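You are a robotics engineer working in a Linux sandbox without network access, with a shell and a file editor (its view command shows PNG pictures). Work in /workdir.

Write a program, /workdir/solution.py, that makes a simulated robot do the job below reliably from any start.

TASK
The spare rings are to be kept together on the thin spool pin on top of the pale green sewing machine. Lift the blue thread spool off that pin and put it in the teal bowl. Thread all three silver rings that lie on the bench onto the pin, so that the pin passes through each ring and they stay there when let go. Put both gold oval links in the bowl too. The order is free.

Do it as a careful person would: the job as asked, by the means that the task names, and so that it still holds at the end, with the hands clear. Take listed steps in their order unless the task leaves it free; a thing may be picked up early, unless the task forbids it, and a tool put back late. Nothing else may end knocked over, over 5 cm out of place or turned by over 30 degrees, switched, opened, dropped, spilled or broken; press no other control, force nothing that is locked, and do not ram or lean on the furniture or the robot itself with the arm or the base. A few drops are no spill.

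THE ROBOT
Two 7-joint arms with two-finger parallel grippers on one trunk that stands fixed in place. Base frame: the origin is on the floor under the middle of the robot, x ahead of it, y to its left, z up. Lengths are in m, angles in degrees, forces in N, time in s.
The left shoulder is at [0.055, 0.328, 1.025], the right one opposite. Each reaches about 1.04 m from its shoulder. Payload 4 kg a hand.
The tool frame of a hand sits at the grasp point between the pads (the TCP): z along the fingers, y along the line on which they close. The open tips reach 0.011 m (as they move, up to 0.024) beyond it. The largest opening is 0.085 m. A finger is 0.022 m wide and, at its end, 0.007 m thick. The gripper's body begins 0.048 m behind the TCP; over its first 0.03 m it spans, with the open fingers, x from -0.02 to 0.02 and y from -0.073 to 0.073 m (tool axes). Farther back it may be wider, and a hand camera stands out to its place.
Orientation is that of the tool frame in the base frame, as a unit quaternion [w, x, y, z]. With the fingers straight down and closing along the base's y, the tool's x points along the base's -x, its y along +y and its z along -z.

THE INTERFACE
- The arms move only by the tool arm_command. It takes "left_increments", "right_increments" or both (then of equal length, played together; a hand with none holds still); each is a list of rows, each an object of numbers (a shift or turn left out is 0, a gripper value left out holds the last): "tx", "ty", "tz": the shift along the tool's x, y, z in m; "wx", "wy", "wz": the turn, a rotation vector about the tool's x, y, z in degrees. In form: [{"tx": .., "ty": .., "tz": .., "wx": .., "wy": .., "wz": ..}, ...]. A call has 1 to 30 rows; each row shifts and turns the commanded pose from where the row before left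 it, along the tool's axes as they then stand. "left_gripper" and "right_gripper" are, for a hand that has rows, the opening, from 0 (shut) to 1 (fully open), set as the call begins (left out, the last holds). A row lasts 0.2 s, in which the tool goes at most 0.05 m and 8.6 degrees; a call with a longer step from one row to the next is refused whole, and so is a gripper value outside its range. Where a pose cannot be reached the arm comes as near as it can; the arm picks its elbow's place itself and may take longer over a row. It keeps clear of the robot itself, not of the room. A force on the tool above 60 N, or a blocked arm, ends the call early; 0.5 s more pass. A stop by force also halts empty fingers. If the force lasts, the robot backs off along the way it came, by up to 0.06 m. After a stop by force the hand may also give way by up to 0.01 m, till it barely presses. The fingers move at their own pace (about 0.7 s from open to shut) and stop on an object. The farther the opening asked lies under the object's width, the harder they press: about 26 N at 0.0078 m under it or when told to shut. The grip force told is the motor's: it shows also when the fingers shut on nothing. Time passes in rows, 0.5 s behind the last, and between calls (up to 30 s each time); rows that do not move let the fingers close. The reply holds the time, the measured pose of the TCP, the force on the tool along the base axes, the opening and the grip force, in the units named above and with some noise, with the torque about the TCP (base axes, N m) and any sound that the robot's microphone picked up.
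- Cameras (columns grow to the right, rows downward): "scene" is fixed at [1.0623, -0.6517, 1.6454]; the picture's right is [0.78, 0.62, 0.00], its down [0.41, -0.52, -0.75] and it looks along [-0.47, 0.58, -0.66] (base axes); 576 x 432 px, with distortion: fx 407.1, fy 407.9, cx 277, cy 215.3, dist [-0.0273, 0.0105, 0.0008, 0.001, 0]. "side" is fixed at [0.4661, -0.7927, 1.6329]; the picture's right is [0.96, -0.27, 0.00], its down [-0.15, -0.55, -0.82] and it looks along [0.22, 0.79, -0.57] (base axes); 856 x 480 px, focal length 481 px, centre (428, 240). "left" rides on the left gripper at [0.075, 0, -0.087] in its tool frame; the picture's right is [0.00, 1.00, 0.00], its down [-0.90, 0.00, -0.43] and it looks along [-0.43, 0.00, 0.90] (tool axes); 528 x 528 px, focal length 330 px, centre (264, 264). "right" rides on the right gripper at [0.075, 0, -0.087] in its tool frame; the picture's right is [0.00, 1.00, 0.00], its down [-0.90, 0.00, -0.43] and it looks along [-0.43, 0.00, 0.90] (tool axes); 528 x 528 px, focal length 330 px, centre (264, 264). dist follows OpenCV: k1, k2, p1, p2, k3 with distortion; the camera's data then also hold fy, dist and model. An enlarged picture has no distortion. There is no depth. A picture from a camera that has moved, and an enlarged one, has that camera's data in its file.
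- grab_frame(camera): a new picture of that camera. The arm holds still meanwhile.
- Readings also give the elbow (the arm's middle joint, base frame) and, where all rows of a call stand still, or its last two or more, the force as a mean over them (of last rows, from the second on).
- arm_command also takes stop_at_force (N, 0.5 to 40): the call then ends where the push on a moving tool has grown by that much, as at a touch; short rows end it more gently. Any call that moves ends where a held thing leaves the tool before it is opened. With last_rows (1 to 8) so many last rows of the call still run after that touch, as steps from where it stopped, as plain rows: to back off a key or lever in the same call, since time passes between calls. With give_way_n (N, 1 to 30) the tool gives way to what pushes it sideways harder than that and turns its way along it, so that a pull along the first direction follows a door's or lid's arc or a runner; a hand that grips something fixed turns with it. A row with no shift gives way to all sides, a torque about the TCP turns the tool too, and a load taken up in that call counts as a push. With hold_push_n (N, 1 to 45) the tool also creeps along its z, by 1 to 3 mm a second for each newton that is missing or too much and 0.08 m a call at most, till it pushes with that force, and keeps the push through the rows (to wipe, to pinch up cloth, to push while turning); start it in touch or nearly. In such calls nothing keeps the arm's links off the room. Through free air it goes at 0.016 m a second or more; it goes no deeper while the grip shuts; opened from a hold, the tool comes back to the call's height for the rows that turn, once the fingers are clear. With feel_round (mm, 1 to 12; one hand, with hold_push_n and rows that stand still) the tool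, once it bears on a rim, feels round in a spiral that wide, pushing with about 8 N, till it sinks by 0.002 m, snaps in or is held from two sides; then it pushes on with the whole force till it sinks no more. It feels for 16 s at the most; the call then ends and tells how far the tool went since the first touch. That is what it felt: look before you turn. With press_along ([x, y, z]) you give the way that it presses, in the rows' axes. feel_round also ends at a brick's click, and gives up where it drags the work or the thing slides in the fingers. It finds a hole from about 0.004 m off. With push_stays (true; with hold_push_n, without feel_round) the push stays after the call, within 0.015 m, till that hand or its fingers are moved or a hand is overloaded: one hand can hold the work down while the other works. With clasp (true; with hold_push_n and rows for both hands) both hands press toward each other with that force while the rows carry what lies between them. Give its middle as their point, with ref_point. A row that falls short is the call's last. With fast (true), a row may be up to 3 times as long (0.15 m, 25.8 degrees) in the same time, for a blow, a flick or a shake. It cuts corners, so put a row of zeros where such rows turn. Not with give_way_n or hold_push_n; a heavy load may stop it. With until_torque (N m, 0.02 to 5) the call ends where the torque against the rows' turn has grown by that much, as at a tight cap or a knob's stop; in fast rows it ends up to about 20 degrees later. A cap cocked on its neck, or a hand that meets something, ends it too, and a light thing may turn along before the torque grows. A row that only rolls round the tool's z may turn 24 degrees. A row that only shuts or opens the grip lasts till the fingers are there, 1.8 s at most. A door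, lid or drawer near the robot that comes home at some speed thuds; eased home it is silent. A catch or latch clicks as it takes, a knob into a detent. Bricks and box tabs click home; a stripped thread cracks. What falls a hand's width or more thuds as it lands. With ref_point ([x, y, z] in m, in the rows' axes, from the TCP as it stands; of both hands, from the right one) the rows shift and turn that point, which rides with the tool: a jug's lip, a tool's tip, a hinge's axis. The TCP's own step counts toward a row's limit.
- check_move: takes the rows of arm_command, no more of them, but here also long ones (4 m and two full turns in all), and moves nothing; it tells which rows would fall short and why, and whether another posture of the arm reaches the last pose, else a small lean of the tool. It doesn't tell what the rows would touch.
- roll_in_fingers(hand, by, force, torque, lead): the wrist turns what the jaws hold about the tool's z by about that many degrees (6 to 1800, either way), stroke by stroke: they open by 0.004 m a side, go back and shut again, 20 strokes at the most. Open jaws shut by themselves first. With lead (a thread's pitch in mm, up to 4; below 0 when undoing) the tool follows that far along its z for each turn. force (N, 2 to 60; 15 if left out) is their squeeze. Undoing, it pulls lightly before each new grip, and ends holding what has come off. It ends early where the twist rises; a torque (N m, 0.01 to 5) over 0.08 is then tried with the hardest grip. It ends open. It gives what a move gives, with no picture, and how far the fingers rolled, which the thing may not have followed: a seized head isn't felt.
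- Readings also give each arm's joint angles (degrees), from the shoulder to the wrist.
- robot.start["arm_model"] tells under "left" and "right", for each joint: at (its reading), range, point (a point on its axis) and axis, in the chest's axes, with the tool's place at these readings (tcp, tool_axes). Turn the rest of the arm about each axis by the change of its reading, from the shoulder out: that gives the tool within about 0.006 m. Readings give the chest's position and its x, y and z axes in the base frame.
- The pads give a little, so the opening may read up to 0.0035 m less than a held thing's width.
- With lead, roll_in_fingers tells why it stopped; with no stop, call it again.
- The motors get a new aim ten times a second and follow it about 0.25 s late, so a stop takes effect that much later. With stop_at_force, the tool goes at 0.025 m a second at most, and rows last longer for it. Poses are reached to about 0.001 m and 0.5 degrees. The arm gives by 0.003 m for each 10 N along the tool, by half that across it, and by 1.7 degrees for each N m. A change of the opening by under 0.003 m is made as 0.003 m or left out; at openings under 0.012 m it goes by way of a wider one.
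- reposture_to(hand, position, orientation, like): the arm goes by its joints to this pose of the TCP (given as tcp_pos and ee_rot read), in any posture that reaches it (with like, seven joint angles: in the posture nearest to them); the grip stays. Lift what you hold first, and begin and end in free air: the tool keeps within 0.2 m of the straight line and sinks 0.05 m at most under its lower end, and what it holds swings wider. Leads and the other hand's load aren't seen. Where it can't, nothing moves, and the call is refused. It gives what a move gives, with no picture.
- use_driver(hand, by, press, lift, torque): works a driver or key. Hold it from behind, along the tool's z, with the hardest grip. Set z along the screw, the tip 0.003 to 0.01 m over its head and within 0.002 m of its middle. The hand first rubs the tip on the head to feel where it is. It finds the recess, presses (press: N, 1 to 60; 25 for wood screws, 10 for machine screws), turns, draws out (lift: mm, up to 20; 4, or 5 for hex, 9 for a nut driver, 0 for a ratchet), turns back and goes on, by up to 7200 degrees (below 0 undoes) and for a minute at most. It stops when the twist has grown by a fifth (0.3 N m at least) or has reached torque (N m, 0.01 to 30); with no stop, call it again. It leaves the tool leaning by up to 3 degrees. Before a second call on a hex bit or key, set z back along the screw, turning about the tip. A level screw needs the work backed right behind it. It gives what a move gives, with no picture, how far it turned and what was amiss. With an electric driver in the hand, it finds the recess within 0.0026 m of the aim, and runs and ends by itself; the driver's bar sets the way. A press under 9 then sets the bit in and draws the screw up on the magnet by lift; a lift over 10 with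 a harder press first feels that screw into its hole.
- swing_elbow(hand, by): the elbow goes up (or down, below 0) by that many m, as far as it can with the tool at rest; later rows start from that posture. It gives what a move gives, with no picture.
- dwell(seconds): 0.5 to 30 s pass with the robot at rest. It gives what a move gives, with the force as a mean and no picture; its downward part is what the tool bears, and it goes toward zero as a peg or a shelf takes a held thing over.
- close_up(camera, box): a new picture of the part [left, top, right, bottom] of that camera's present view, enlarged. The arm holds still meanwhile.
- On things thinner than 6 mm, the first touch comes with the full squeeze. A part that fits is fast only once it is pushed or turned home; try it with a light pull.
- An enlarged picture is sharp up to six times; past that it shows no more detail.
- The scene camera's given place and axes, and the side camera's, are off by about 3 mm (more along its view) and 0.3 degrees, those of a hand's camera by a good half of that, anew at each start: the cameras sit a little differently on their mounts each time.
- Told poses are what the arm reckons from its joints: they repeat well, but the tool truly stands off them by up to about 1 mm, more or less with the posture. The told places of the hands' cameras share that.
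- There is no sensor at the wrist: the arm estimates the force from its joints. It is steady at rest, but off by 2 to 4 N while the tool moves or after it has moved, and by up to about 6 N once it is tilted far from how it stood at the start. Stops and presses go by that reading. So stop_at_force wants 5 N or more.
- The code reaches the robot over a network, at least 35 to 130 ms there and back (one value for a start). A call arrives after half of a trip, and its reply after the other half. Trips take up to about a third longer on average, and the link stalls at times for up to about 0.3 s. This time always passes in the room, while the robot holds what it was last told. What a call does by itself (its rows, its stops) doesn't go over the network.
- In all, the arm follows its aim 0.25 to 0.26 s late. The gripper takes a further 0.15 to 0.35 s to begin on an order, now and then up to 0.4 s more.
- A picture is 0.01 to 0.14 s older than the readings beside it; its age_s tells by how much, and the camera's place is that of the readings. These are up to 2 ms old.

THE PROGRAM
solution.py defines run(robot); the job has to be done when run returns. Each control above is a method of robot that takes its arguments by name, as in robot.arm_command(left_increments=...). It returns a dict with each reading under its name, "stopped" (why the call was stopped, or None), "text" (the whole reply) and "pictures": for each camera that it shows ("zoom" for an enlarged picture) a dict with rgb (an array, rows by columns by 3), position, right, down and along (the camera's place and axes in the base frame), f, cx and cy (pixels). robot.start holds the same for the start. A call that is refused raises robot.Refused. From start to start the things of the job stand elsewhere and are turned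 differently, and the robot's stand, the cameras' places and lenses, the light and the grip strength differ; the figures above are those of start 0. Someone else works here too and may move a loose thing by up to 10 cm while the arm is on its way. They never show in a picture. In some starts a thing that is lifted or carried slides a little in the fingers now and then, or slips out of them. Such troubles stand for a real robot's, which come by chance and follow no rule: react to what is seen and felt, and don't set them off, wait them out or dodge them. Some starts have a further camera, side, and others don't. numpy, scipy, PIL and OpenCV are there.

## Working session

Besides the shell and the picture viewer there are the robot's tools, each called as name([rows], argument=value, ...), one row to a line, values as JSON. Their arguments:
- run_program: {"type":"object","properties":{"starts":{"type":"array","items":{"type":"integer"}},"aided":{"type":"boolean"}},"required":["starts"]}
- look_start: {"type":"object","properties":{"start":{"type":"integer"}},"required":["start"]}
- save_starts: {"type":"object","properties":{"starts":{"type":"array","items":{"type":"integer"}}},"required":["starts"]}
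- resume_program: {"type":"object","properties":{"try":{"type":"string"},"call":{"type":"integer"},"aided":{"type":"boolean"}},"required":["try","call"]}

Start 0 reads:
time: 0.0
left_tcp_pos: [0.3736, 0.3355, 1.1297]
left_ee_rot: [0.001, 0.0, 1.0, 0.0]
left_ft_force: [0.0, 0.0, 0.0]
left_ft_torque: [0.0, 0.0, 0.0]
left_finger_gap: 0.0852
left_grip_force: 0.1
left_joint angles: [-109.7, -21.9, -76.4, 89.9, -21.4, 95.1, -147.7]
left_elbow: [0.105, 0.1729, 1.4129]
right_tcp_pos: [0.3734, -0.3352, 1.129]
right_ee_rot: [-0.001, 0.0, 1.0, 0.001]
right_ft_force: [0.0, 0.0, 0.0]
right_ft_torque: [0.0, 0.0, 0.0]
right_finger_gap: 0.0852
right_grip_force: 0.1
right_joint angles: [-108.3, -18.8, -79.4, 89.9, -18.5, 93.6, -151.7]
right_elbow: [0.0941, -0.1919, 1.4212]
chest position: [0.0001, 0.0002, 1.0248]
chest axes: [[1.0, 0.0, 0.0], [0.0, 1.0, 0.0], [0.0, 0.0, 1.0]]
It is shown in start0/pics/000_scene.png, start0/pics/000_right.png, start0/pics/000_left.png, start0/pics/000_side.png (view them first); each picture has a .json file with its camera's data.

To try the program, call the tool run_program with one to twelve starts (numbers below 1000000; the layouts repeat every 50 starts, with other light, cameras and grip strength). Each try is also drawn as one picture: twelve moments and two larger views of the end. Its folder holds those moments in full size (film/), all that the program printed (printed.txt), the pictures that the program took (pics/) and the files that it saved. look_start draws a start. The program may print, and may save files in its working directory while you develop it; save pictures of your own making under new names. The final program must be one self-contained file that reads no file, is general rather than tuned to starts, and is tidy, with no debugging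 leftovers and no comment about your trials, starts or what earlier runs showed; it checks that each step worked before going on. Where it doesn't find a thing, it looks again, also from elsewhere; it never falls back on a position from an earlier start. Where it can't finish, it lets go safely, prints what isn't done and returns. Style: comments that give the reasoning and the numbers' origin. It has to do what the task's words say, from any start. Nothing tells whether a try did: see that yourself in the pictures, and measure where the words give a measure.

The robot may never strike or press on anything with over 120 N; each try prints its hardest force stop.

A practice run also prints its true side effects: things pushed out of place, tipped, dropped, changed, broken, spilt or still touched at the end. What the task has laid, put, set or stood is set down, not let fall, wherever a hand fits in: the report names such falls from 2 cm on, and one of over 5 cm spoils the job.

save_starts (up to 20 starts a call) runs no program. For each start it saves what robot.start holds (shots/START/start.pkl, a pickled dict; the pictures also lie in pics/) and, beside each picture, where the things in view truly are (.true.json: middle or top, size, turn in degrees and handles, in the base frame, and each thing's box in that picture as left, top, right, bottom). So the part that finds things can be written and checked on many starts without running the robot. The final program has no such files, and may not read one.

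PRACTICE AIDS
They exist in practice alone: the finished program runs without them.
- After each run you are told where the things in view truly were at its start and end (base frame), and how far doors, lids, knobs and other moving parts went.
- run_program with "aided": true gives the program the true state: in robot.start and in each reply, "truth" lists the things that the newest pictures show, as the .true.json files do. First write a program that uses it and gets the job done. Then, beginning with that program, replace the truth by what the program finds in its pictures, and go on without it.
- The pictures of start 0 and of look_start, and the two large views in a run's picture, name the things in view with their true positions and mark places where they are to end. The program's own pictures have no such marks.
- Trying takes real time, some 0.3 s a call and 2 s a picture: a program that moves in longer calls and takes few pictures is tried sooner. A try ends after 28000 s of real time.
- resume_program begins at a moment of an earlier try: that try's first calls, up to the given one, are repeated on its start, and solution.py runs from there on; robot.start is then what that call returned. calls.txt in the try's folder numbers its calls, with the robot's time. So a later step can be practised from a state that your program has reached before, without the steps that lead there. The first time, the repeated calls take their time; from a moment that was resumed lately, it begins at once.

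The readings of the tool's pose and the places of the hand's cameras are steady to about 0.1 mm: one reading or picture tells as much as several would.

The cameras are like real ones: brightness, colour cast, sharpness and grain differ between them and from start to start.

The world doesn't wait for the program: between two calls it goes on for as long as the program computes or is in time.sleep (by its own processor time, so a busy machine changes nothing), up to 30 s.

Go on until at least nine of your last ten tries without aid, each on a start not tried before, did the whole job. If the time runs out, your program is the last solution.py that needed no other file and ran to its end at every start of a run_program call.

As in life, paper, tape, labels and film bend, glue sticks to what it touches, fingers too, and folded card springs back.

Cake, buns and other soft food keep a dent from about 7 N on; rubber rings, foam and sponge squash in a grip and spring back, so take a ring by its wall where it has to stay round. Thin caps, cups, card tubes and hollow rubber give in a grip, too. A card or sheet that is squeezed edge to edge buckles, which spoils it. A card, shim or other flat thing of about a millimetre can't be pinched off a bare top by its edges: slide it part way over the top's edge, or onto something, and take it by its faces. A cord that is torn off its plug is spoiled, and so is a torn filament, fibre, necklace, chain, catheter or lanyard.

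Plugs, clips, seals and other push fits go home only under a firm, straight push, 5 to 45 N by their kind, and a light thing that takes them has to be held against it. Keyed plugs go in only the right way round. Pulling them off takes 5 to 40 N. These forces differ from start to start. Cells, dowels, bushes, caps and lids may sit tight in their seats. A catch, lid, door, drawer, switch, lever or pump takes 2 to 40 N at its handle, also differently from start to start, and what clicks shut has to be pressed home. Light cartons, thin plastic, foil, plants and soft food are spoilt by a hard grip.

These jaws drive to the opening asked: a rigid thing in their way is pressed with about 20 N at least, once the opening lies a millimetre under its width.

```bash
cd /workdir; ls -laR . | head -50; cat start0/pics/*.json; nproc; free -g; python3 -V
```

```text
.:
total 16
drwxr-xr-x  4 agent agent 4096 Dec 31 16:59 .
drwxr-xr-x 22 root  root  4096 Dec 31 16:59 ..
drwxr-xr-x  2 agent agent 4096 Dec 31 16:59 pics
drwxr-xr-x  3 agent agent 4096 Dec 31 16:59 start0

./pics:
total 8
drwxr-xr-x 2 agent agent 4096 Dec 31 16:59 .
drwxr-xr-x 4 agent agent 4096 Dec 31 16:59 ..

./start0:
total 12
drwxr-xr-x 3 agent agent 4096 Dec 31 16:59 .
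drwxr-xr-x 4 agent agent 4096 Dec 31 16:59 ..
drwxr-xr-x 2 agent agent 4096 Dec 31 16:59 pics

./start0/pics:
total 1860
drwxr-xr-x 2 agent agent   4096 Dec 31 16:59 .
drwxr-xr-x 3 agent agent   4096 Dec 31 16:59 ..
-rw-r--r-- 1 agent agent    195 Jan  1  1970 000_left.json
-rw-r--r-- 1 agent agent 388060 Jan  1  1970 000_left.png
-rw-r--r-- 1 agent agent    192 Jan  1  1970 000_right.json
-rw-r--r-- 1 agent agent 433562 Jan  1  1970 000_right.png
-rw-r--r-- 1 agent agent    274 Jan  1  1970 000_scene.json
-rw-r--r-- 1 agent agent 416389 Jan  1  1970 000_scene.png
-rw-r--r-- 1 agent agent    199 Jan  1  1970 000_side.json
-rw-r--r-- 1 agent agent 637585 Jan  1  1970 000_side.png
{"position": [0.2992, 0.336, 1.2166], "right": [-0.0013, 1.0, -0.0005], "down": [0.9022, 0.0014, 0.4313], "along": [0.4313, 0.0001, -0.9022], "f": 330.4, "cx": 264.0, "cy": 264.0, "age_s": 0.048}{"position": [0.299, -0.3357, 1.2168], "right": [-0.0007, 1.0, 0.0], "down": [0.9032, 0.0006, 0.4293], "along": [0.4293, 0.0002, -0.9032], "f": 330.4, "cx": 264.0, "cy": 264.0, "age_s": 0.026}{"position": [1.0623, -0.6517, 1.6454], "right": [0.7819, 0.6234, 0.0], "down": [0.4137, -0.5188, -0.7481], "along": [-0.4664, 0.585, -0.6635], "f": 407.1, "cx": 277.0, "cy": 215.3, "fy": 407.9, "dist": [-0.0273, 0.0105, 0.0008, 0.001, 0], "model": "radial", "age_s": 0.045}{"position": [0.4661, -0.7927, 1.6329], "right": [0.9631, -0.2692, 0.0], "down": [-0.1539, -0.5506, -0.8205], "along": [0.2209, 0.7902, -0.5717], "f": 481.1, "cx": 428.0, "cy": 240.0, "age_s": 0.038}2
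               total        used        free      shared  buff/cache   available
Mem:               3           0           3           0           0           3
Swap:              0           0           0
Python 3.13.15
```

View /workdir/start0/pics/000_scene.png

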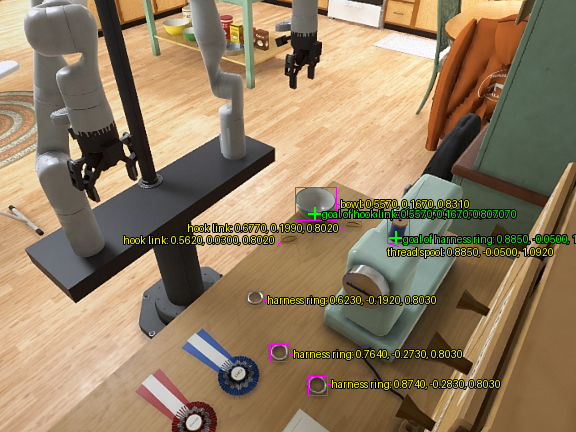

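View /workdir/start0/pics/000_right.png

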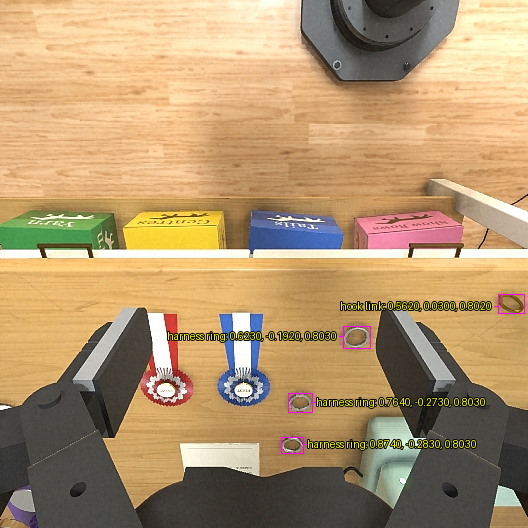

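View /workdir/start0/pics/000_left.png

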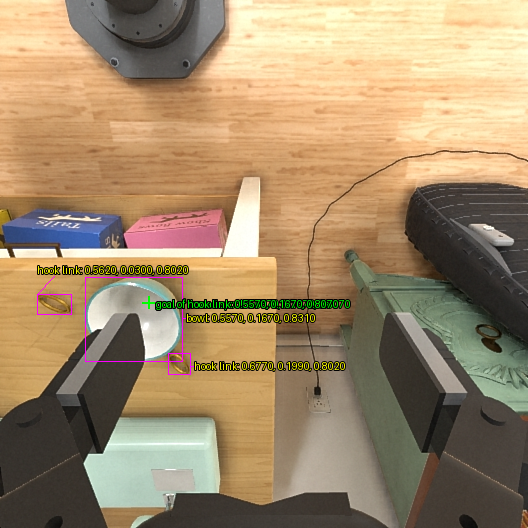

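View /workdir/start0/pics/000_side.png

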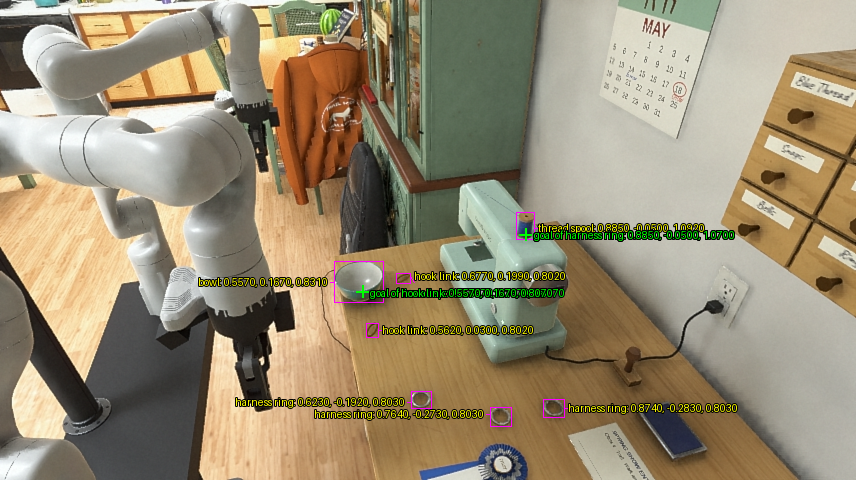

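save_starts(starts=[0,1,2,3,4,5,6,7,8,9,10,11,12,13,14,15,16,17,18,19])

```text
shots/0: start.pkl, pics/000_scene.true.json, pics/000_right.true.json, pics/000_left.true.json, pics/000_side.true.json
shots/1: start.pkl, pics/000_scene.true.json, pics/000_right.true.json, pics/000_left.true.json, pics/000_side.true.json
shots/2: start.pkl, pics/000_scene.true.json, pics/000_right.true.json, pics/000_left.true.json, pics/000_side.true.json
shots/3: start.pkl, pics/000_scene.true.json, pics/000_right.true.json, pics/000_left.true.json, pics/000_side.true.json
shots/4: start.pkl, pics/000_scene.true.json, pics/000_right.true.json, pics/000_left.true.json, pics/000_side.true.json
shots/5: start.pkl, pics/000_scene.true.json, pics/000_right.true.json, pics/000_left.true.json, pics/000_side.true.json
shots/6: start.pkl, pics/000_scene.true.json, pics/000_right.true.json, pics/000_left.true.json, pics/000_side.true.json
shots/7: start.pkl, pics/000_scene.true.json, pics/000_right.true.json, pics/000_left.true.json, pics/000_side.true.json
shots/8: start.pkl, pics/000_scene.true.json, pics/000_right.true.json, pics/000_left.true.json, pics/000_side.true.json
shots/9: start.pkl, pics/000_scene.true.json, pics/000_right.true.json, pics/000_left.true.json, pics/000_side.true.json
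shots/10: start.pkl, pics/000_scene.true.json, pics/000_right.true.json, pics/000_left.true.json, pics/000_side.true.json
shots/11: start.pkl, pics/000_scene.true.json, pics/000_right.true.json, pics/000_left.true.json, pics/000_side.true.json
shots/12: start.pkl, pics/000_scene.true.json, pics/000_right.true.json, pics/000_left.true.json, pics/000_side.true.json
shots/13: start.pkl, pics/000_scene.true.json, pics/000_right.true.json, pics/000_left.true.json, pics/000_side.true.json
shots/14: start.pkl, pics/000_scene.true.json, pics/000_right.true.json, pics/000_left.true.json, pics/000_side.true.json
shots/15: start.pkl, pics/000_scene.true.json, pics/000_right.true.json, pics/000_left.true.json, pics/000_side.true.json
shots/16: start.pkl, pics/000_scene.true.json, pics/000_right.true.json, pics/000_left.true.json, pics/000_side.true.json
shots/17: start.pkl, pics/000_scene.true.json, pics/000_right.true.json, pics/000_left.true.json, pics/000_side.true.json
shots/18: start.pkl, pics/000_scene.true.json, pics/000_right.true.json, pics/000_left.true.json, pics/000_side.true.json
shots/19: start.pkl, pics/000_scene.true.json, pics/000_right.true.json, pics/000_left.true.json, pics/000_side.true.json
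```

```bash
cd /workdir; ls shots/0 shots/0/pics; cat shots/0/pics/*.true.json; python3 -c "
import pickle,pprint
d=pickle.load(open('shots/0/start.pkl','rb'))
for k,v in d.items():
    if k=='pictures':
        for c,p in v.items(): print(c,{a:(b if a!='rgb' else b.shape) for a,b in p.items()})
    else: print(k,v)
"; pip list 2>/dev/null
```

```text
shots/0:
pics
start.pkl

shots/0/pics:
000_left.json
000_left.png
000_left.true.json
000_right.json
000_right.png
000_right.true.json
000_scene.json
000_scene.png
000_scene.true.json
000_side.json
000_side.png
000_side.true.json
{"time_s": 0.0, "things": [{"name": "thread spool", "centre": [0.885, -0.05, 1.092], "size": [0.032, 0.032, 0.045], "yaw": -90.0, "tilt": 1, "foot_top_z": [1.07, 1.115]}, {"name": "bowl", "centre": [0.557, 0.167, 0.831], "size": [0.124, 0.118, 0.061], "yaw": -84.0, "tilt": 0, "foot_top_z": [0.8, 0.861], "box": [85, 277, 182, 361]}, {"name": "harness ring", "centre": [0.874, -0.283, 0.803], "size": [0.042, 0.042, 0.006], "yaw": -85.0, "tilt": 0, "foot_top_z": [0.8, 0.806]}, {"name": "spool pin", "top": [0.885, -0.05, 1.07], "size": [0.016, 0.016], "yaw": -90.0}, {"name": "harness ring", "centre": [0.623, -0.192, 0.803], "size": [0.042, 0.042, 0.006], "yaw": 32.0, "tilt": 0, "foot_top_z": [0.8, 0.806]}, {"name": "harness ring", "centre": [0.764, -0.273, 0.803], "size": [0.042, 0.042, 0.006], "yaw": -154.0, "tilt": 0, "foot_top_z": [0.8, 0.806]}, {"name": "hook link", "centre": [0.562, 0.03, 0.802], "size": [0.049, 0.025, 0.004], "yaw": 57.0, "tilt": 0, "foot_top_z": [0.8, 0.804], "box": [37, 294, 71, 314]}, {"name": "hook link", "centre": [0.677, 0.199, 0.802], "size": [0.049, 0.025, 0.004], "yaw": 29.0, "tilt": 0, "foot_top_z": [0.8, 0.804], "box": [168, 353, 190, 374]}]}{"time_s": 0.0, "things": [{"name":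 "thread spool", "centre": [0.885, -0.05, 1.092], "size": [0.032, 0.032, 0.045], "yaw": -90.0, "tilt": 1, "foot_top_z": [1.07, 1.115]}, {"name": "bowl", "centre": [0.557, 0.167, 0.831], "size": [0.124, 0.118, 0.061], "yaw": -84.0, "tilt": 0, "foot_top_z": [0.8, 0.861]}, {"name": "harness ring", "centre": [0.874, -0.283, 0.803], "size": [0.042, 0.042, 0.006], "yaw": -85.0, "tilt": 0, "foot_top_z": [0.8, 0.806], "box": [281, 437, 303, 453]}, {"name": "spool pin", "top": [0.885, -0.05, 1.07], "size": [0.016, 0.016], "yaw": -90.0}, {"name": "harness ring", "centre": [0.623, -0.192, 0.803], "size": [0.042, 0.042, 0.006], "yaw": 32.0, "tilt": 0, "foot_top_z": [0.8, 0.806], "box": [343, 326, 370, 348]}, {"name": "harness ring", "centre": [0.764, -0.273, 0.803], "size": [0.042, 0.042, 0.006], "yaw": -154.0, "tilt": 0, "foot_top_z": [0.8, 0.806], "box": [288, 393, 312, 412]}, {"name": "hook link", "centre": [0.562, 0.03, 0.802], "size": [0.049, 0.025, 0.004], "yaw": 57.0, "tilt": 0, "foot_top_z": [0.8, 0.804], "box": [498, 294, 524, 313]}, {"name": "hook link", "centre": [0.677, 0.199, 0.802], "size": [0.049, 0.025, 0.004], "yaw": 29.0, "tilt": 0, "foot_top_z": [0.8, 0.804]}]}{"time_s": 0.0, "things": [{"name": "thread spool", "centre": [0.885, -0.05, 1.092], "size": [0.032, 0.032, 0.045], "yaw": -90.0, "tilt": 1, "foot_top_z": [1.07, 1.115], "box": [387, 214, 409, 243]}, {"name": "bowl", "centre": [0.557, 0.167, 0.831], "size": [0.124, 0.118, 0.061], "yaw": -84.0, "tilt": 0, "foot_top_z": [0.8, 0.861], "box": [295, 187, 336, 220]}, {"name": "harness ring", "centre": [0.874, -0.283, 0.803], "size": [0.042, 0.042, 0.006], "yaw": -85.0, "tilt": 0, "foot_top_z": [0.8, 0.806], "box": [308, 376, 327, 395]}, {"name": "spool pin", "top": [0.885, -0.05, 1.07], "size": [0.016, 0.016], "yaw":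 -90.0}, {"name": "harness ring", "centre": [0.623, -0.192, 0.803], "size": [0.042, 0.042, 0.006], "yaw": 32.0, "tilt": 0, "foot_top_z": [0.8, 0.806], "box": [247, 291, 263, 305]}, {"name": "harness ring", "centre": [0.764, -0.273, 0.803], "size": [0.042, 0.042, 0.006], "yaw": -154.0, "tilt": 0, "foot_top_z": [0.8, 0.806], "box": [270, 344, 289, 361]}, {"name": "hook link", "centre": [0.562, 0.03, 0.802], "size": [0.049, 0.025, 0.004], "yaw": 57.0, "tilt": 0, "foot_top_z": [0.8, 0.804], "box": [281, 235, 297, 243]}, {"name": "hook link", "centre": [0.677, 0.199, 0.802], "size": [0.049, 0.025, 0.004], "yaw": 29.0, "tilt": 0, "foot_top_z": [0.8, 0.804], "box": [345, 221, 361, 227]}]}{"time_s": 0.0, "things": [{"name": "thread spool", "centre": [0.885, -0.05, 1.092], "size": [0.032, 0.032, 0.045], "yaw": -90.0, "tilt": 1, "foot_top_z": [1.07, 1.115], "box": [516, 212, 534, 239]}, {"name": "bowl", "centre": [0.557, 0.167, 0.831], "size": [0.124, 0.118, 0.061], "yaw": -84.0, "tilt": 0, "foot_top_z": [0.8, 0.861], "box": [334, 261, 383, 302]}, {"name": "harness ring", "centre": [0.874, -0.283, 0.803], "size": [0.042, 0.042, 0.006], "yaw": -85.0, "tilt": 0, "foot_top_z": [0.8, 0.806], "box": [543, 399, 564, 417]}, {"name": "spool pin", "top": [0.885, -0.05, 1.07], "size": [0.016, 0.016], "yaw": -90.0}, {"name": "harness ring", "centre": [0.623, -0.192, 0.803], "size": [0.042, 0.042, 0.006], "yaw": 32.0, "tilt": 0, "foot_top_z": [0.8, 0.806], "box": [411, 391, 431, 408]}, {"name": "harness ring", "centre": [0.764, -0.273, 0.803], "size": [0.042, 0.042, 0.006], "yaw": -154.0, "tilt": 0, "foot_top_z": [0.8, 0.806], "box": [490, 407, 511, 426]}, {"name": "hook link", "centre": [0.562, 0.03, 0.802], "size": [0.049, 0.025, 0.004], "yaw": 57.0, "tilt": 0, "foot_top_z": [0.8, 0.804], "box":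 [366, 323, 378, 337]}, {"name": "hook link", "centre": [0.677, 0.199, 0.802], "size": [0.049, 0.025, 0.004], "yaw": 29.0, "tilt": 0, "foot_top_z": [0.8, 0.804], "box": [396, 273, 410, 283]}]}stopped None
text time: 0.0
left_tcp_pos: [0.3736, 0.3355, 1.1297]
left_ee_rot: [0.001, 0.0, 1.0, 0.0]
left_ft_force: [0.0, 0.0, 0.0]
left_ft_torque: [0.0, 0.0, 0.0]
left_finger_gap: 0.0852
left_grip_force: 0.1
left_joint angles: [-109.7, -21.9, -76.4, 89.9, -21.4, 95.1, -147.7]
left_elbow: [0.105, 0.1729, 1.4129]
right_tcp_pos: [0.3734, -0.3352, 1.129]
right_ee_rot: [-0.001, 0.0, 1.0, 0.001]
right_ft_force: [0.0, 0.0, 0.0]
right_ft_torque: [0.0, 0.0, 0.0]
right_finger_gap: 0.0852
right_grip_force: 0.1
right_joint angles: [-108.3, -18.8, -79.4, 89.9, -18.5, 93.6, -151.7]
right_elbow: [0.0941, -0.1919, 1.4212]
chest position: [0.0001, 0.0002, 1.0248]
chest axes: [[1.0, 0.0, 0.0], [0.0, 1.0, 0.0], [0.0, 0.0, 1.0]]
time 0.0
left_tcp_pos [0.3736, 0.3355, 1.1297]
left_ee_rot [0.001, 0.0, 1.0, 0.0]
left_ft_force [0.0, 0.0, 0.0]
left_ft_torque [0.0, 0.0, 0.0]
left_finger_gap 0.0852
left_grip_force 0.1
left_joint angles [-109.7, -21.9, -76.4, 89.9, -21.4, 95.1, -147.7]
left_elbow [0.105, 0.1729, 1.4129]
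right_tcp_pos [0.3734, -0.3352, 1.129]
right_ee_rot [-0.001, 0.0, 1.0, 0.001]
right_ft_force [0.0, 0.0, 0.0]
right_ft_torque [0.0, 0.0, 0.0]
right_finger_gap 0.0852
right_grip_force 0.1
right_joint angles [-108.3, -18.8, -79.4, 89.9, -18.5, 93.6, -151.7]
right_elbow [0.0941, -0.1919, 1.4212]
chest position [0.0001, 0.0002, 1.0248]
chest axes [[1.0, 0.0, 0.0], [0.0, 1.0, 0.0], [0.0, 0.0, 1.0]]
scene {'position': array([ 1.0623, -0.6517,  1.6454]), 'right': array([0.7819, 0.6234, 0.    ]), 'down': array([ 0.4137, -0.5188, -0.7481]), 'along': array([-0.4664,  0.585 , -0.6635]), 'f': 407.1, 'cx': 277.0, 'cy': 215.3, 'fy': 407.9, 'dist': array([-0.0273,  0.0105,  0.0008,  0.001 ,  0.    ]), 'model': 'radial', 'age_s': 0.045, 'rgb': (432, 576, 3)}
right {'position': array([ 0.299 , -0.3357,  1.2168]), 'right': array([-7.e-04,  1.e+00,  0.e+00]), 'down': array([9.032e-01, 6.000e-04, 4.293e-01]), 'along': array([ 4.293e-01,  2.000e-04, -9.032e-01]), 'f': 330.4, 'cx': 264.0, 'cy': 264.0, 'age_s': 0.026, 'rgb': (528, 528, 3)}
left {'position': array([0.2992, 0.336 , 1.2166]), 'right': array([-1.3e-03,  1.0e+00, -5.0e-04]), 'down': array([0.9022, 0.0014, 0.4313]), 'along': array([ 4.313e-01,  1.000e-04, -9.022e-01]), 'f': 330.4, 'cx': 264.0, 'cy': 264.0, 'age_s': 0.048, 'rgb': (528, 528, 3)}
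side {'position': array([ 0.4661, -0.7927,  1.6329]), 'right': array([ 0.9631, -0.2692,  0.    ]), 'down': array([-0.1539, -0.5506, -0.8205]), 'along': array([ 0.2209,  0.7902, -0.5717]), 'f': 481.1, 'cx': 428.0, 'cy': 240.0, 'age_s': 0.038, 'rgb': (480, 856, 3)}
arm_model {'left': {'at': [-109.66, -21.89, -76.36, 89.86, -21.36, 95.12, -147.74], 'range': [[-175.0, 175.0], [-126.0, 126.0], [-175.0, 175.0], [2.0, 145.0], [-175.0, 175.0], [-117.0, 117.0], [-175.0, 175.0]], 'point': [[0.06, 0.33, -0.1284], [0.0549, 0.3282, 0.0], [0.0753, 0.2522, 0.1952], [0.1051, 0.1734, 0.3881], [0.2839, 0.2794, 0.4046], [0.3732, 0.3356, 0.4142], [0.3734, 0.3355, 0.2467]], 'axis': [[0.0, 0.0, -1.0], [-0.9417, -0.3364, 0.0], [0.1254, -0.3511, 0.9279], [-0.5253, 0.7699, 0.3623], [0.8419, 0.532, 0.0902], [-0.5342, 0.8454, -0.0004], [0.0011, 0.0002, -1.0]], 'slides': [False, False, False, False, False, False, False], 'tcp': [0.3736, 0.3355, 0.1047], 'tool_axes': [[-1.0, -0.0005, -0.0011], [-0.0005, 1.0, 0.0002], [0.0011, 0.0002, -1.0]]}, 'right': {'at': [-108.28, -18.79, -79.36, 89.89, -18.53, 93.59, -151.68], 'range': [[-175.0, 175.0], [-126.0, 126.0], [-175.0, 175.0], [2.0, 145.0], [-175.0, 175.0], [-117.0, 117.0], [-175.0, 175.0]], 'point': [[0.06, -0.33, -0.1284], [0.0549, -0.3283, 0.0], [0.0701, -0.262, 0.1992], [0.0943, -0.1924, 0.3963], [0.2804, -0.2858, 0.4071], [0.3736, -0.3359, 0.4136], [0.3735, -0.3355, 0.2461]], 'axis': [[0.0, 0.0, 1.0], [0.9495, -0.3137, 0.0], [-0.101, -0.3059, -0.9467], [0.4672, 0.8255, -0.3166], [-0.8786, 0.4737, -0.0613], [0.4746, 0.8802, 0.0006], [0.0009, -0.0012, 1.0]], 'slides': [False, False, False, False, False, False, False], 'tcp': [0.3734, -0.3353, 0.1041], 'tool_axes': [[-1.0, 0.0002, 0.0009], [0.0002, 1.0, 0.0012], [-0.0009, 0.0012, -1.0]]}}
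```

save_starts(starts=[20,21,22,23,24,25,26,27,28,29,30,31,32,33,34,35,36,37,38,39])

```text
shots/20: start.pkl, pics/000_scene.true.json, pics/000_right.true.json, pics/000_left.true.json, pics/000_side.true.json
shots/21: start.pkl, pics/000_scene.true.json, pics/000_right.true.json, pics/000_left.true.json, pics/000_side.true.json
shots/22: start.pkl, pics/000_scene.true.json, pics/000_right.true.json, pics/000_left.true.json, pics/000_side.true.json
shots/23: start.pkl, pics/000_scene.true.json, pics/000_right.true.json, pics/000_left.true.json, pics/000_side.true.json
shots/24: start.pkl, pics/000_scene.true.json, pics/000_right.true.json, pics/000_left.true.json, pics/000_side.true.json
shots/25: start.pkl, pics/000_scene.true.json, pics/000_right.true.json, pics/000_left.true.json, pics/000_side.true.json
shots/26: start.pkl, pics/000_scene.true.json, pics/000_right.true.json, pics/000_left.true.json, pics/000_side.true.json
shots/27: start.pkl, pics/000_scene.true.json, pics/000_right.true.json, pics/000_left.true.json, pics/000_side.true.json
shots/28: start.pkl, pics/000_scene.true.json, pics/000_right.true.json, pics/000_left.true.json, pics/000_side.true.json
shots/29: start.pkl, pics/000_scene.true.json, pics/000_right.true.json, pics/000_left.true.json, pics/000_side.true.json
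shots/30: start.pkl, pics/000_scene.true.json, pics/000_right.true.json, pics/000_left.true.json, pics/000_side.true.json
shots/31: start.pkl, pics/000_scene.true.json, pics/000_right.true.json, pics/000_left.true.json, pics/000_side.true.json
shots/32: start.pkl, pics/000_scene.true.json, pics/000_right.true.json, pics/000_left.true.json, pics/000_side.true.json
shots/33: start.pkl, pics/000_scene.true.json, pics/000_right.true.json, pics/000_left.true.json, pics/000_side.true.json
shots/34: start.pkl, pics/000_scene.true.json, pics/000_right.true.json, pics/000_left.true.json, pics/000_side.true.json
shots/35: start.pkl, pics/000_scene.true.json, pics/000_right.true.json, pics/000_left.true.json, pics/000_side.true.json
shots/36: start.pkl, pics/000_scene.true.json, pics/000_right.true.json, pics/000_left.true.json, pics/000_side.true.json
shots/37: start.pkl, pics/000_scene.true.json, pics/000_right.true.json, pics/000_left.true.json, pics/000_side.true.json
shots/38: start.pkl, pics/000_scene.true.json, pics/000_right.true.json, pics/000_left.true.json, pics/000_side.true.json
shots/39: start.pkl, pics/000_scene.true.json, pics/000_right.true.json, pics/000_left.true.json, pics/000_side.true.json
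```

```bash
cd /workdir; cat > tab.py <<'E'
import json,glob,pickle,os,sys
for s in sorted(int(x) for x in os.listdir('shots')):
    d=pickle.load(open(f'shots/{s}/start.pkl','rb'))
    t=json.load(open(f'shots/{s}/pics/000_scene.true.json'))['things']
    print(s,list(d['pictures']),d['left_tcp_pos'],d['right_tcp_pos'],d['chest position'], d['pictures']['scene']['position'])
    for x in sorted(t,key=lambda x:x['name']):
        print('    ',x['name'],x.get('centre',x.get('top')),x['size'],x['yaw'],x.get('foot_top_z'), 'vis' if 'box' in x else '')
E
python3 tab.py | head -190
```

```text
0 ['scene', 'right', 'left', 'side'] [0.3736, 0.3355, 1.1297] [0.3734, -0.3352, 1.129] [0.0001, 0.0002, 1.0248] [ 1.0623 -0.6517  1.6454]
     bowl [0.557, 0.167, 0.831] [0.124, 0.118, 0.061] -84.0 [0.8, 0.861] vis
     harness ring [0.874, -0.283, 0.803] [0.042, 0.042, 0.006] -85.0 [0.8, 0.806] vis
     harness ring [0.623, -0.192, 0.803] [0.042, 0.042, 0.006] 32.0 [0.8, 0.806] vis
     harness ring [0.764, -0.273, 0.803] [0.042, 0.042, 0.006] -154.0 [0.8, 0.806] vis
     hook link [0.562, 0.03, 0.802] [0.049, 0.025, 0.004] 57.0 [0.8, 0.804] vis
     hook link [0.677, 0.199, 0.802] [0.049, 0.025, 0.004] 29.0 [0.8, 0.804] vis
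     spool pin [0.885, -0.05, 1.07] [0.016, 0.016] -90.0 None 
     thread spool [0.885, -0.05, 1.092] [0.032, 0.032, 0.045] -90.0 [1.07, 1.115] vis
1 ['scene', 'right', 'left', 'side'] [0.3736, 0.3351, 1.1293] [0.3733, -0.3356, 1.129] [-0.0001, 0.0001, 1.0247] [ 0.8729 -0.6223  1.7056]
     bowl [0.646, 0.275, 0.831] [0.124, 0.118, 0.061] -134.0 [0.8, 0.861] vis
     harness ring [0.578, 0.001, 0.803] [0.042, 0.042, 0.006] 100.0 [0.8, 0.806] vis
     harness ring [0.617, -0.141, 0.803] [0.042, 0.042, 0.006] -16.0 [0.8, 0.806] vis
     harness ring [0.776, -0.209, 0.803] [0.042, 0.042, 0.006] -149.0 [0.8, 0.806] vis
     hook link [0.537, -0.119, 0.802] [0.049, 0.025, 0.004] -138.0 [0.8, 0.804] vis
     hook link [0.696, -0.122, 0.802] [0.049, 0.025, 0.004] 107.0 [0.8, 0.804] vis
     spool pin [0.885, -0.05, 1.07] [0.016, 0.016] -90.0 None 
     thread spool [0.885, -0.05, 1.092] [0.032, 0.032, 0.045] -90.0 [1.07, 1.115] vis
2 ['scene', 'right', 'left', 'side'] [0.3737, 0.3355, 1.1295] [0.3736, -0.3355, 1.1292] [-0.0, -0.0002, 1.0248] [ 1.0252 -1.1147  1.7612]
     bowl [0.721, 0.212, 0.831] [0.124, 0.118, 0.061] 91.0 [0.8, 0.861] vis
     harness ring [0.687, -0.066, 0.803] [0.042, 0.042, 0.006] 164.0 [0.8, 0.806] vis
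     harness ring [0.868, -0.352, 0.803] [0.042, 0.042, 0.006] -139.0 [0.8, 0.806] vis
     harness ring [0.727, -0.289, 0.803] [0.042, 0.042, 0.006] 130.0 [0.8, 0.806] vis
     hook link [0.557, 0.056, 0.802] [0.049, 0.025, 0.004] 159.0 [0.8, 0.804] vis
     hook link [0.526, -0.025, 0.802] [0.049, 0.025, 0.004] -135.0 [0.8, 0.804] vis
     spool pin [0.885, -0.1, 1.07] [0.016, 0.016] -90.0 None 
     thread spool [0.885, -0.1, 1.092] [0.032, 0.032, 0.045] -90.0 [1.07, 1.115] vis
3 ['scene', 'right', 'left', 'side'] [0.3733, 0.3353, 1.1295] [0.3735, -0.3357, 1.1289] [-0.0, 0.0001, 1.0246] [ 0.9256 -0.4867  1.8082]
     bowl [0.577, 0.197, 0.831] [0.124, 0.118, 0.061] 44.0 [0.8, 0.861] vis
     harness ring [0.525, -0.054, 0.803] [0.042, 0.042, 0.006] -92.0 [0.8, 0.806] vis
     harness ring [0.545, -0.133, 0.803] [0.042, 0.042, 0.006] -106.0 [0.8, 0.806] vis
     harness ring [0.733, -0.281, 0.803] [0.042, 0.042, 0.006] -78.0 [0.8, 0.806] vis
     hook link [0.727, -0.068, 0.802] [0.049, 0.025, 0.004] 21.0 [0.8, 0.804] vis
     hook link [0.558, 0.021, 0.802] [0.049, 0.025, 0.004] 121.0 [0.8, 0.804] vis
     spool pin [0.885, -0.1, 1.07] [0.016, 0.016] -90.0 None 
     thread spool [0.885, -0.1, 1.092] [0.032, 0.032, 0.045] -90.0 [1.07, 1.115] vis
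4 ['scene', 'right', 'left', 'side'] [0.3735, 0.3356, 1.1288] [0.3735, -0.3356, 1.1293] [0.0001, 0.0, 1.0249] [ 0.7885 -0.6859  1.6584]
     bowl [0.639, 0.256, 0.831] [0.124, 0.118, 0.061] 166.0 [0.8, 0.861] vis
     harness ring [0.81, -0.227, 0.803] [0.042, 0.042, 0.006] 21.0 [0.8, 0.806] vis
     harness ring [0.73, -0.219, 0.803] [0.042, 0.042, 0.006] -170.0 [0.8, 0.806] vis
     harness ring [0.664, -0.017, 0.803] [0.042, 0.042, 0.006] 74.0 [0.8, 0.806] vis
     hook link [0.595, -0.053, 0.802] [0.049, 0.025, 0.004] -51.0 [0.8, 0.804] vis
     hook link [0.576, 0.03, 0.802] [0.049, 0.025, 0.004] -113.0 [0.8, 0.804] vis
     spool pin [0.885, -0.05, 1.07] [0.016, 0.016] -90.0 None 
     thread spool [0.885, -0.05, 1.092] [0.032, 0.032, 0.045] -90.0 [1.07, 1.115] vis
5 ['scene', 'right', 'left', 'side'] [0.3738, 0.3353, 1.1293] [0.3741, -0.3355, 1.1295] [0.0001, -0.0001, 1.0249] [0.7097 0.5818 1.8681]
     bowl [0.644, 0.336, 0.831] [0.124, 0.118, 0.061] 128.0 [0.8, 0.861] vis
     harness ring [0.702, 0.118, 0.803] [0.042, 0.042, 0.006] 173.0 [0.8, 0.806] vis
     harness ring [0.741, -0.148, 0.803] [0.042, 0.042, 0.006] 40.0 [0.8, 0.806] vis
     harness ring [0.536, -0.115, 0.803] [0.042, 0.042, 0.006] -160.0 [0.8, 0.806] vis
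     hook link [0.627, -0.204, 0.802] [0.049, 0.025, 0.004] -108.0 [0.8, 0.804] vis
     hook link [0.699, 0.005, 0.802] [0.049, 0.025, 0.004] 96.0 [0.8, 0.804] vis
     spool pin [0.885, 0.0, 1.07] [0.016, 0.016] -90.0 None 
     thread spool [0.885, 0.0, 1.092] [0.032, 0.032, 0.045] -90.0 [1.07, 1.115] vis
6 ['scene', 'right', 'left', 'side'] [0.373, 0.3353, 1.1292] [0.3737, -0.3362, 1.1294] [0.0001, 0.0, 1.0248] [ 1.0489 -0.7987  2.0615]
     bowl [0.63, 0.247, 0.831] [0.124, 0.118, 0.061] 114.0 [0.8, 0.861] vis
     harness ring [0.537, -0.233, 0.803] [0.042, 0.042, 0.006] -166.0 [0.8, 0.806] vis
     harness ring [0.838, -0.322, 0.803] [0.042, 0.042, 0.006] -3.0 [0.8, 0.806] vis
     harness ring [0.57, 0.015, 0.803] [0.042, 0.042, 0.006] 98.0 [0.8, 0.806] vis
     hook link [0.59, 0.089, 0.802] [0.049, 0.025, 0.004] -94.0 [0.8, 0.804] vis
     hook link [0.658, 0.055, 0.802] [0.049, 0.025, 0.004] -124.0 [0.8, 0.804] vis
     spool pin [0.885, -0.05, 1.07] [0.016, 0.016] -90.0 None 
     thread spool [0.885, -0.05, 1.092] [0.032, 0.032, 0.045] -90.0 [1.07, 1.115] vis
7 ['scene', 'right', 'left', 'side'] [0.3741, 0.3351, 1.1293] [0.3736, -0.335, 1.1292] [0.0, 0.0, 1.0249] [ 0.9256 -0.6341  1.6973]
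     bowl [0.7, 0.079, 0.831] [0.124, 0.118, 0.061] -121.0 [0.8, 0.861] vis
     harness ring [0.533, -0.232, 0.803] [0.042, 0.042, 0.006] -40.0 [0.8, 0.806] vis
     harness ring [0.889, -0.187, 0.803] [0.042, 0.042, 0.006] -179.0 [0.8, 0.806] vis
     harness ring [0.611, -0.057, 0.803] [0.042, 0.042, 0.006] -116.0 [0.8, 0.806] vis
     hook link [0.533, -0.112, 0.802] [0.049, 0.025, 0.004] -175.0 [0.8, 0.804] vis
     hook link [0.577, 0.176, 0.802] [0.049, 0.025, 0.004] 66.0 [0.8, 0.804] vis
     spool pin [0.885, 0.0, 1.07] [0.016, 0.016] -90.0 None 
     thread spool [0.885, 0.0, 1.092] [0.032, 0.032, 0.045] -90.0 [1.07, 1.115] vis
8 ['scene', 'right', 'left', 'side'] [0.3735, 0.3353, 1.129] [0.3741, -0.3362, 1.1289] [-0.0001, 0.0, 1.0247] [ 1.0821 -0.4973  1.7274]
     bowl [0.611, 0.213, 0.831] [0.124, 0.118, 0.061] 106.0 [0.8, 0.861] vis
     harness ring [0.664, -0.139, 0.803] [0.042, 0.042, 0.006] -85.0 [0.8, 0.806] vis
     harness ring [0.791, -0.28, 0.803] [0.042, 0.042, 0.006] -135.0 [0.8, 0.806] vis
     harness ring [0.552, -0.171, 0.803] [0.042, 0.042, 0.006] -31.0 [0.8, 0.806] vis
     hook link [0.655, 0.075, 0.802] [0.049, 0.025, 0.004] -112.0 [0.8, 0.804] vis
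     hook link [0.743, 0.281, 0.802] [0.049, 0.025, 0.004] -100.0 [0.8, 0.804] vis
     spool pin [0.885, -0.05, 1.07] [0.016, 0.016] -90.0 None 
     thread spool [0.885, -0.05, 1.092] [0.032, 0.032, 0.045] -90.0 [1.07, 1.115] vis
9 ['scene', 'right', 'left', 'side'] [0.3736, 0.3355, 1.1294] [0.3734, -0.3357, 1.1296] [0.0002, -0.0002, 1.0249] [ 0.871  -0.6922  1.6046]
     bowl [0.606, 0.256, 0.831] [0.124, 0.118, 0.061] -54.0 [0.8, 0.861] vis
     harness ring [0.741, -0.05, 0.803] [0.042, 0.042, 0.006] 13.0 [0.8, 0.806] vis
     harness ring [0.815, -0.208, 0.803] [0.042, 0.042, 0.006] 7.0 [0.8, 0.806] vis
     harness ring [0.552, 0.037, 0.803] [0.042, 0.042, 0.006] -137.0 [0.8, 0.806] vis
     hook link [0.586, 0.136, 0.802] [0.049, 0.025, 0.004] 179.0 [0.8, 0.804] vis
     hook link [0.535, -0.102, 0.802] [0.049, 0.025, 0.004] -116.0 [0.8, 0.804] vis
     spool pin [0.885, -0.05, 1.07] [0.016, 0.016] -90.0 None 
     thread spool [0.885, -0.05, 1.092] [0.032, 0.032, 0.045] -90.0 [1.07, 1.115] vis
10 ['scene', 'right', 'left', 'side'] [0.374, 0.3351, 1.1295] [0.3733, -0.3358, 1.129] [-0.0, -0.0001, 1.0248] [0.6201 0.6215 1.7412]
     bowl [0.588, 0.193, 0.831] [0.124, 0.118, 0.061] 127.0 [0.8, 0.861] vis
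     harness ring [0.526, -0.108, 0.803] [0.042, 0.042, 0.006] 131.0 [0.8, 0.806] vis
     harness ring [0.528, -0.221, 0.803] [0.042, 0.042, 0.006] -106.0 [0.8, 0.806] vis
     harness ring [0.556, 0.044, 0.803] [0.042, 0.042, 0.006] 33.0 [0.8, 0.806] vis
     hook link [0.751, -0.013, 0.802] [0.049, 0.025, 0.004] 155.0 [0.8, 0.804] vis
     hook link [0.694, 0.054, 0.802] [0.049, 0.025, 0.004] -74.0 [0.8, 0.804] vis
     spool pin [0.885, -0.05, 1.07] [0.016, 0.016] -90.0 None 
     thread spool [0.885, -0.05, 1.092] [0.032, 0.032, 0.045] -90.0 [1.07, 1.115] vis
11 ['scene', 'right', 'left', 'side'] [0.3738, 0.3353, 1.1293] [0.3735, -0.3352, 1.1292] [-0.0, 0.0001, 1.0248] [ 0.9439 -0.7482  1.618 ]
     bowl [0.715, 0.247, 0.831] [0.124, 0.118, 0.061] -71.0 [0.8, 0.861] vis
     harness ring [0.812, -0.161, 0.803] [0.042, 0.042, 0.006] -14.0 [0.8, 0.806] vis
     harness ring [0.949, -0.246, 0.803] [0.042, 0.042, 0.006] 154.0 [0.8, 0.806] vis
     harness ring [0.689, -0.094, 0.803] [0.042, 0.042, 0.006] 17.0 [0.8, 0.806] vis
     hook link [0.724, 0.129, 0.802] [0.049, 0.025, 0.004] 162.0 [0.8, 0.804] vis
     hook link [0.615, 0.078, 0.802] [0.049, 0.025, 0.004] 101.0 [0.8, 0.804] vis
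     spool pin [0.935, 0.0, 1.07] [0.016, 0.016] -90.0 None 
     thread spool [0.935, 0.0, 1.092] [0.032, 0.032, 0.045] -90.0 [1.07, 1.115] vis
12 ['scene', 'right', 'left', 'side'] [0.3738, 0.3353, 1.1292] [0.3734, -0.3355, 1.129] [-0.0002, -0.0002, 1.0249] [ 0.8887 -0.7579  1.715 ]
     bowl [0.591, 0.331, 0.831] [0.124, 0.118, 0.061] -99.0 [0.8, 0.861] vis
     harness ring [0.637, -0.082, 0.803] [0.042, 0.042, 0.006] 115.0 [0.8, 0.806] vis
     harness ring [0.835, -0.381, 0.803] [0.042, 0.042, 0.006] -11.0 [0.8, 0.806] vis
     harness ring [0.769, -0.168, 0.803] [0.042, 0.042, 0.006] 170.0 [0.8, 0.806] vis
     hook link [0.539, -0.098, 0.802] [0.049, 0.025, 0.004] -30.0 [0.8, 0.804] vis
     hook link [0.544, 0.162, 0.802] [0.049, 0.025, 0.004] -154.0 [0.8, 0.804] vis
     spool pin [0.885, 0.0, 1.07] [0.016, 0.016] -90.0 None 
     thread spool [0.885, 0.0, 1.092] [0.032, 0.032, 0.045] -90.0 [1.07, 1.115] vis
13 ['scene', 'right', 'left', 'side'] [0.3745, 0.3356, 1.1298] [0.3738, -0.3352, 1.1294] [-0.0, -0.0, 1.0248] [ 0.7848 -1.0067  1.9505]
     bowl [0.729, 0.299, 0.831] [0.124, 0.118, 0.061] -78.0 [0.8, 0.861] vis
     harness ring [0.587, -0.084, 0.803] [0.042, 0.042, 0.006] 178.0 [0.8, 0.806] vis
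     harness ring [0.922, -0.297, 0.803] [0.042, 0.042, 0.006] -96.0 [0.8, 0.806] vis
     harness ring [0.611, -0.178, 0.803] [0.042, 0.042, 0.006] 57.0 [0.8, 0.806] vis
     hook link [0.704, -0.267, 0.802] [0.049, 0.025, 0.004] 118.0 [0.8, 0.804] vis
     hook link [0.596, 0.189, 0.802] [0.049, 0.025, 0.004] 36.0 [0.8, 0.804] vis
     spool pin [0.935, -0.05, 1.07] [0.016, 0.016] -90.0 None 
     thread spool [0.935, -0.05, 1.092] [0.032, 0.032, 0.045] -90.0 [1.07, 1.115] vis
14 ['scene', 'right', 'left', 'side'] [0.3739, 0.3355, 1.1295] [0.3733, -0.3353, 1.1292] [0.0001, 0.0002, 1.0246] [0.4457 0.5673 1.8008]
     bowl [0.658, 0.301, 0.831] [0.124, 0.118, 0.061] 177.0 [0.8, 0.861] vis
     harness ring [0.79, 0.02, 0.803] [0.042, 0.042, 0.006] 160.0 [0.8, 0.806] vis
     harness ring [0.826, -0.204, 0.803] [0.042, 0.042, 0.006] 174.0 [0.8, 0.806] vis
     harness ring [0.643, 0.016, 0.803] [0.042, 0.042, 0.006] 150.0 [0.8, 0.806] vis
     hook link [0.752, -0.122, 0.802] [0.049, 0.025, 0.004] 149.0 [0.8, 0.804] vis
     hook link [0.716, 0.196, 0.802] [0.049, 0.025, 0.004] -1.0 [0.8, 0.804] vis
     spool pin [0.935, 0.0, 1.07] [0.016, 0.016] -90.0 None 
     thread spool [0.935, 0.0, 1.092] [0.032, 0.032, 0.045] -90.0 [1.07, 1.115] vis
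15 ['scene', 'right', 'left', 'side'] [0.3736, 0.3351, 1.1295] [0.374, -0.3352, 1.1294] [-0.0, 0.0002, 1.0249] [ 0.9584 -0.6046  1.8031]
     bowl [0.617, 0.248, 0.831] [0.124, 0.118, 0.061] -100.0 [0.8, 0.861] vis
     harness ring [0.61, -0.308, 0.803] [0.042, 0.042, 0.006] 104.0 [0.8, 0.806] vis
     harness ring [0.836, -0.346, 0.803] [0.042, 0.042, 0.006] 116.0 [0.8, 0.806] vis
     harness ring [0.704, -0.286, 0.803] [0.042, 0.042, 0.006] -121.0 [0.8, 0.806] vis
     hook link [0.737, 0.011, 0.802] [0.049, 0.025, 0.004] -69.0 [0.8, 0.804] vis
     hook link [0.589, 0.097, 0.802] [0.049, 0.025, 0.004] 115.0 [0.8, 0.804] vis
     spool pin [0.885, -0.1, 1.07] [0.016, 0.016] -90.0 None 
     thread spool [0.885, -0.1, 1.092] [0.032, 0.032, 0.045] -90.0 [1.07, 1.115] vis
16 ['scene', 'right', 'left', 'side'] [0.3736, 0.3353, 1.1294] [0.3732, -0.3355, 1.1293] [-0.0002, -0.0001, 1.0249] [ 0.7203 -0.7723  1.5797]
     bowl [0.689, 0.312, 0.831] [0.124, 0.118, 0.061] -120.0 [0.8, 0.861] vis
     harness ring [0.877, -0.188, 0.803] [0.042, 0.042, 0.006] -177.0 [0.8, 0.806] vis
     harness ring [0.819, -0.143, 0.803] [0.042, 0.042, 0.006] -9.0 [0.8, 0.806] vis
     harness ring [0.531, -0.161, 0.803] [0.042, 0.042, 0.006] -176.0 [0.8, 0.806] vis
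     hook link [0.634, -0.142, 0.802] [0.049, 0.025, 0.004] -63.0 [0.8, 0.804] vis
     hook link [0.603, 0.094, 0.802] [0.049, 0.025, 0.004] 10.0 [0.8, 0.804] vis
     spool pin [0.885, 0.0, 1.07] [0.016, 0.016] -90.0 None 
     thread spool [0.885, 0.0, 1.092] [0.032, 0.032, 0.045] -90.0 [1.07, 1.115] vis
17 ['scene', 'right', 'left', 'side'] [0.3738, 0.3353, 1.1292] [0.3733, -0.3355, 1.1292] [-0.0001, 0.0001, 1.0248] [0.5418 0.822  1.5752]
     bowl [0.679, 0.154, 0.831] [0.124, 0.118, 0.061] 43.0 [0.8, 0.861] vis
     harness ring [0.687, 0.0, 0.803] [0.042, 0.042, 0.006] -3.0 [0.8, 0.806] vis
     harness ring [0.804, -0.311, 0.803] [0.042, 0.042, 0.006] 138.0 [0.8, 0.806] vis
     harness ring [0.694, -0.213, 0.803] [0.042, 0.042, 0.006] 3.0 [0.8, 0.806] vis
     hook link [0.714, -0.295, 0.802] [0.049, 0.025, 0.004] -14.0 [0.8, 0.804] vis
     hook link [0.549, -0.081, 0.802] [0.049, 0.025, 0.004] -48.0 [0.8, 0.804] vis
     spool pin [0.885, -0.1, 1.07] [0.016, 0.016] -90.0 None 
     thread spool [0.885, -0.1, 1.092] [0.032, 0.032, 0.045] -90.0 [1.07, 1.115] vis
18 ['scene', 'right', 'left', 'side'] [0.3738, 0.3355, 1.1297] [0.3739, -0.3354, 1.1292] [-0.0001, 0.0002, 1.0247] [ 1.1003 -0.5708  1.7334]
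     bowl [0.726, 0.195, 0.831] [0.124, 0.118, 0.061] -57.0 [0.8, 0.861] vis
     harness ring [0.748, -0.045, 0.803] [0.042, 0.042, 0.006] 78.0 [0.8, 0.806] vis
     harness ring [0.898, -0.294, 0.803] [0.042, 0.042, 0.006] 3.0 [0.8, 0.806] vis
     harness ring [0.768, -0.156, 0.803] [0.042, 0.042, 0.006] 101.0 [0.8, 0.806] vis
     hook link [0.577, -0.106, 0.802] [0.049, 0.025, 0.004] 61.0 [0.8, 0.804] vis
     hook link [0.633, 0.053, 0.802] [0.049, 0.025, 0.004] -86.0 [0.8, 0.804] vis
     spool pin [0.935, 0.0, 1.07] [0.016, 0.016] -90.0 None 
     thread spool [0.935, 0.0, 1.092] [0.032, 0.032, 0.045] -90.0 [1.07, 1.115] vis
19 ['scene', 'right', 'left', 'side'] [0.374, 0.3351, 1.1298] [0.3745, -0.3354, 1.129] [-0.0, 0.0001, 1.0247] [0.6543 0.7676 1.5845]
     bowl [0.555, 0.217, 0.831] [0.124, 0.118, 0.061] 7.0 [0.8, 0.861] vis
     harness ring [0.64, 0.064, 0.803] [0.042, 0.042, 0.006] 46.0 [0.8, 0.806] vis
     harness ring [0.712, -0.279, 0.803] [0.042, 0.042, 0.006] -42.0 [0.8, 0.806] vis
     harness ring [0.593, -0.224, 0.803] [0.042, 0.042, 0.006] 38.0 [0.8, 0.806] vis
     hook link [0.665, -0.158, 0.802] [0.049, 0.025, 0.004] -27.0 [0.8, 0.804] vis
     hook link [0.755, -0.021, 0.802] [0.049, 0.025, 0.004] -6.0 [0.8, 0.804] vis
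     spool pin [0.885, -0.05, 1.07] [0.016, 0.016] -90.0 None 
     thread spool [0.885, -0.05, 1.092] [0.032, 0.032, 0.045] -90.0 [1.07, 1.115] vis
20 ['scene', 'right', 'left', 'side'] [0.3737, 0.3355, 1.1292] [0.3734, -0.3347, 1.129] [-0.0, -0.0001, 1.0248] [0.8056 0.6402 1.7722]
     bowl [0.681, 0.292, 0.831] [0.124, 0.118, 0.061] 49.0 [0.8, 0.861] vis
     harness ring [0.555, -0.189, 0.803] [0.042, 0.042, 0.006] 15.0 [0.8, 0.806] vis
     harness ring [0.654, -0.116, 0.803] [0.042, 0.042, 0.006] -135.0 [0.8, 0.806] vis
     harness ring [0.58, 0.005, 0.803] [0.042, 0.042, 0.006] 42.0 [0.8, 0.806] vis
     hook link [0.549, -0.119, 0.802] [0.049, 0.025, 0.004] -51.0 [0.8, 0.804] vis
     hook link [0.545, 0.217, 0.802] [0.049, 0.025, 0.004] 76.0 [0.8, 0.804] vis
     spool pin [0.885, 0.0, 1.07] [0.016, 0.016] -90.0 None 
     thread spool [0.885, 0.0, 1.092] [0.032, 0.032, 0.045] -90.0 [1.07, 1.115] vis
21 ['scene', 'right', 'left', 'side'] [0.3741, 0.3351, 1.1293] [0.3738, -0.3352, 1.1297] [0.0001, -0.0, 1.0249] [0.7825 0.7362 1.606 ]Traceback (most recent call last):
  File "/workdir/tab.py", line 7, in <module>
    print('    ',x['name'],x.get('centre',x.get('top')),x['size'],x['yaw'],x.get('foot_top_z'), 'vis' if 'box' in x else '')
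                                                        ~^^^^^^^^
KeyError: 'size'
```

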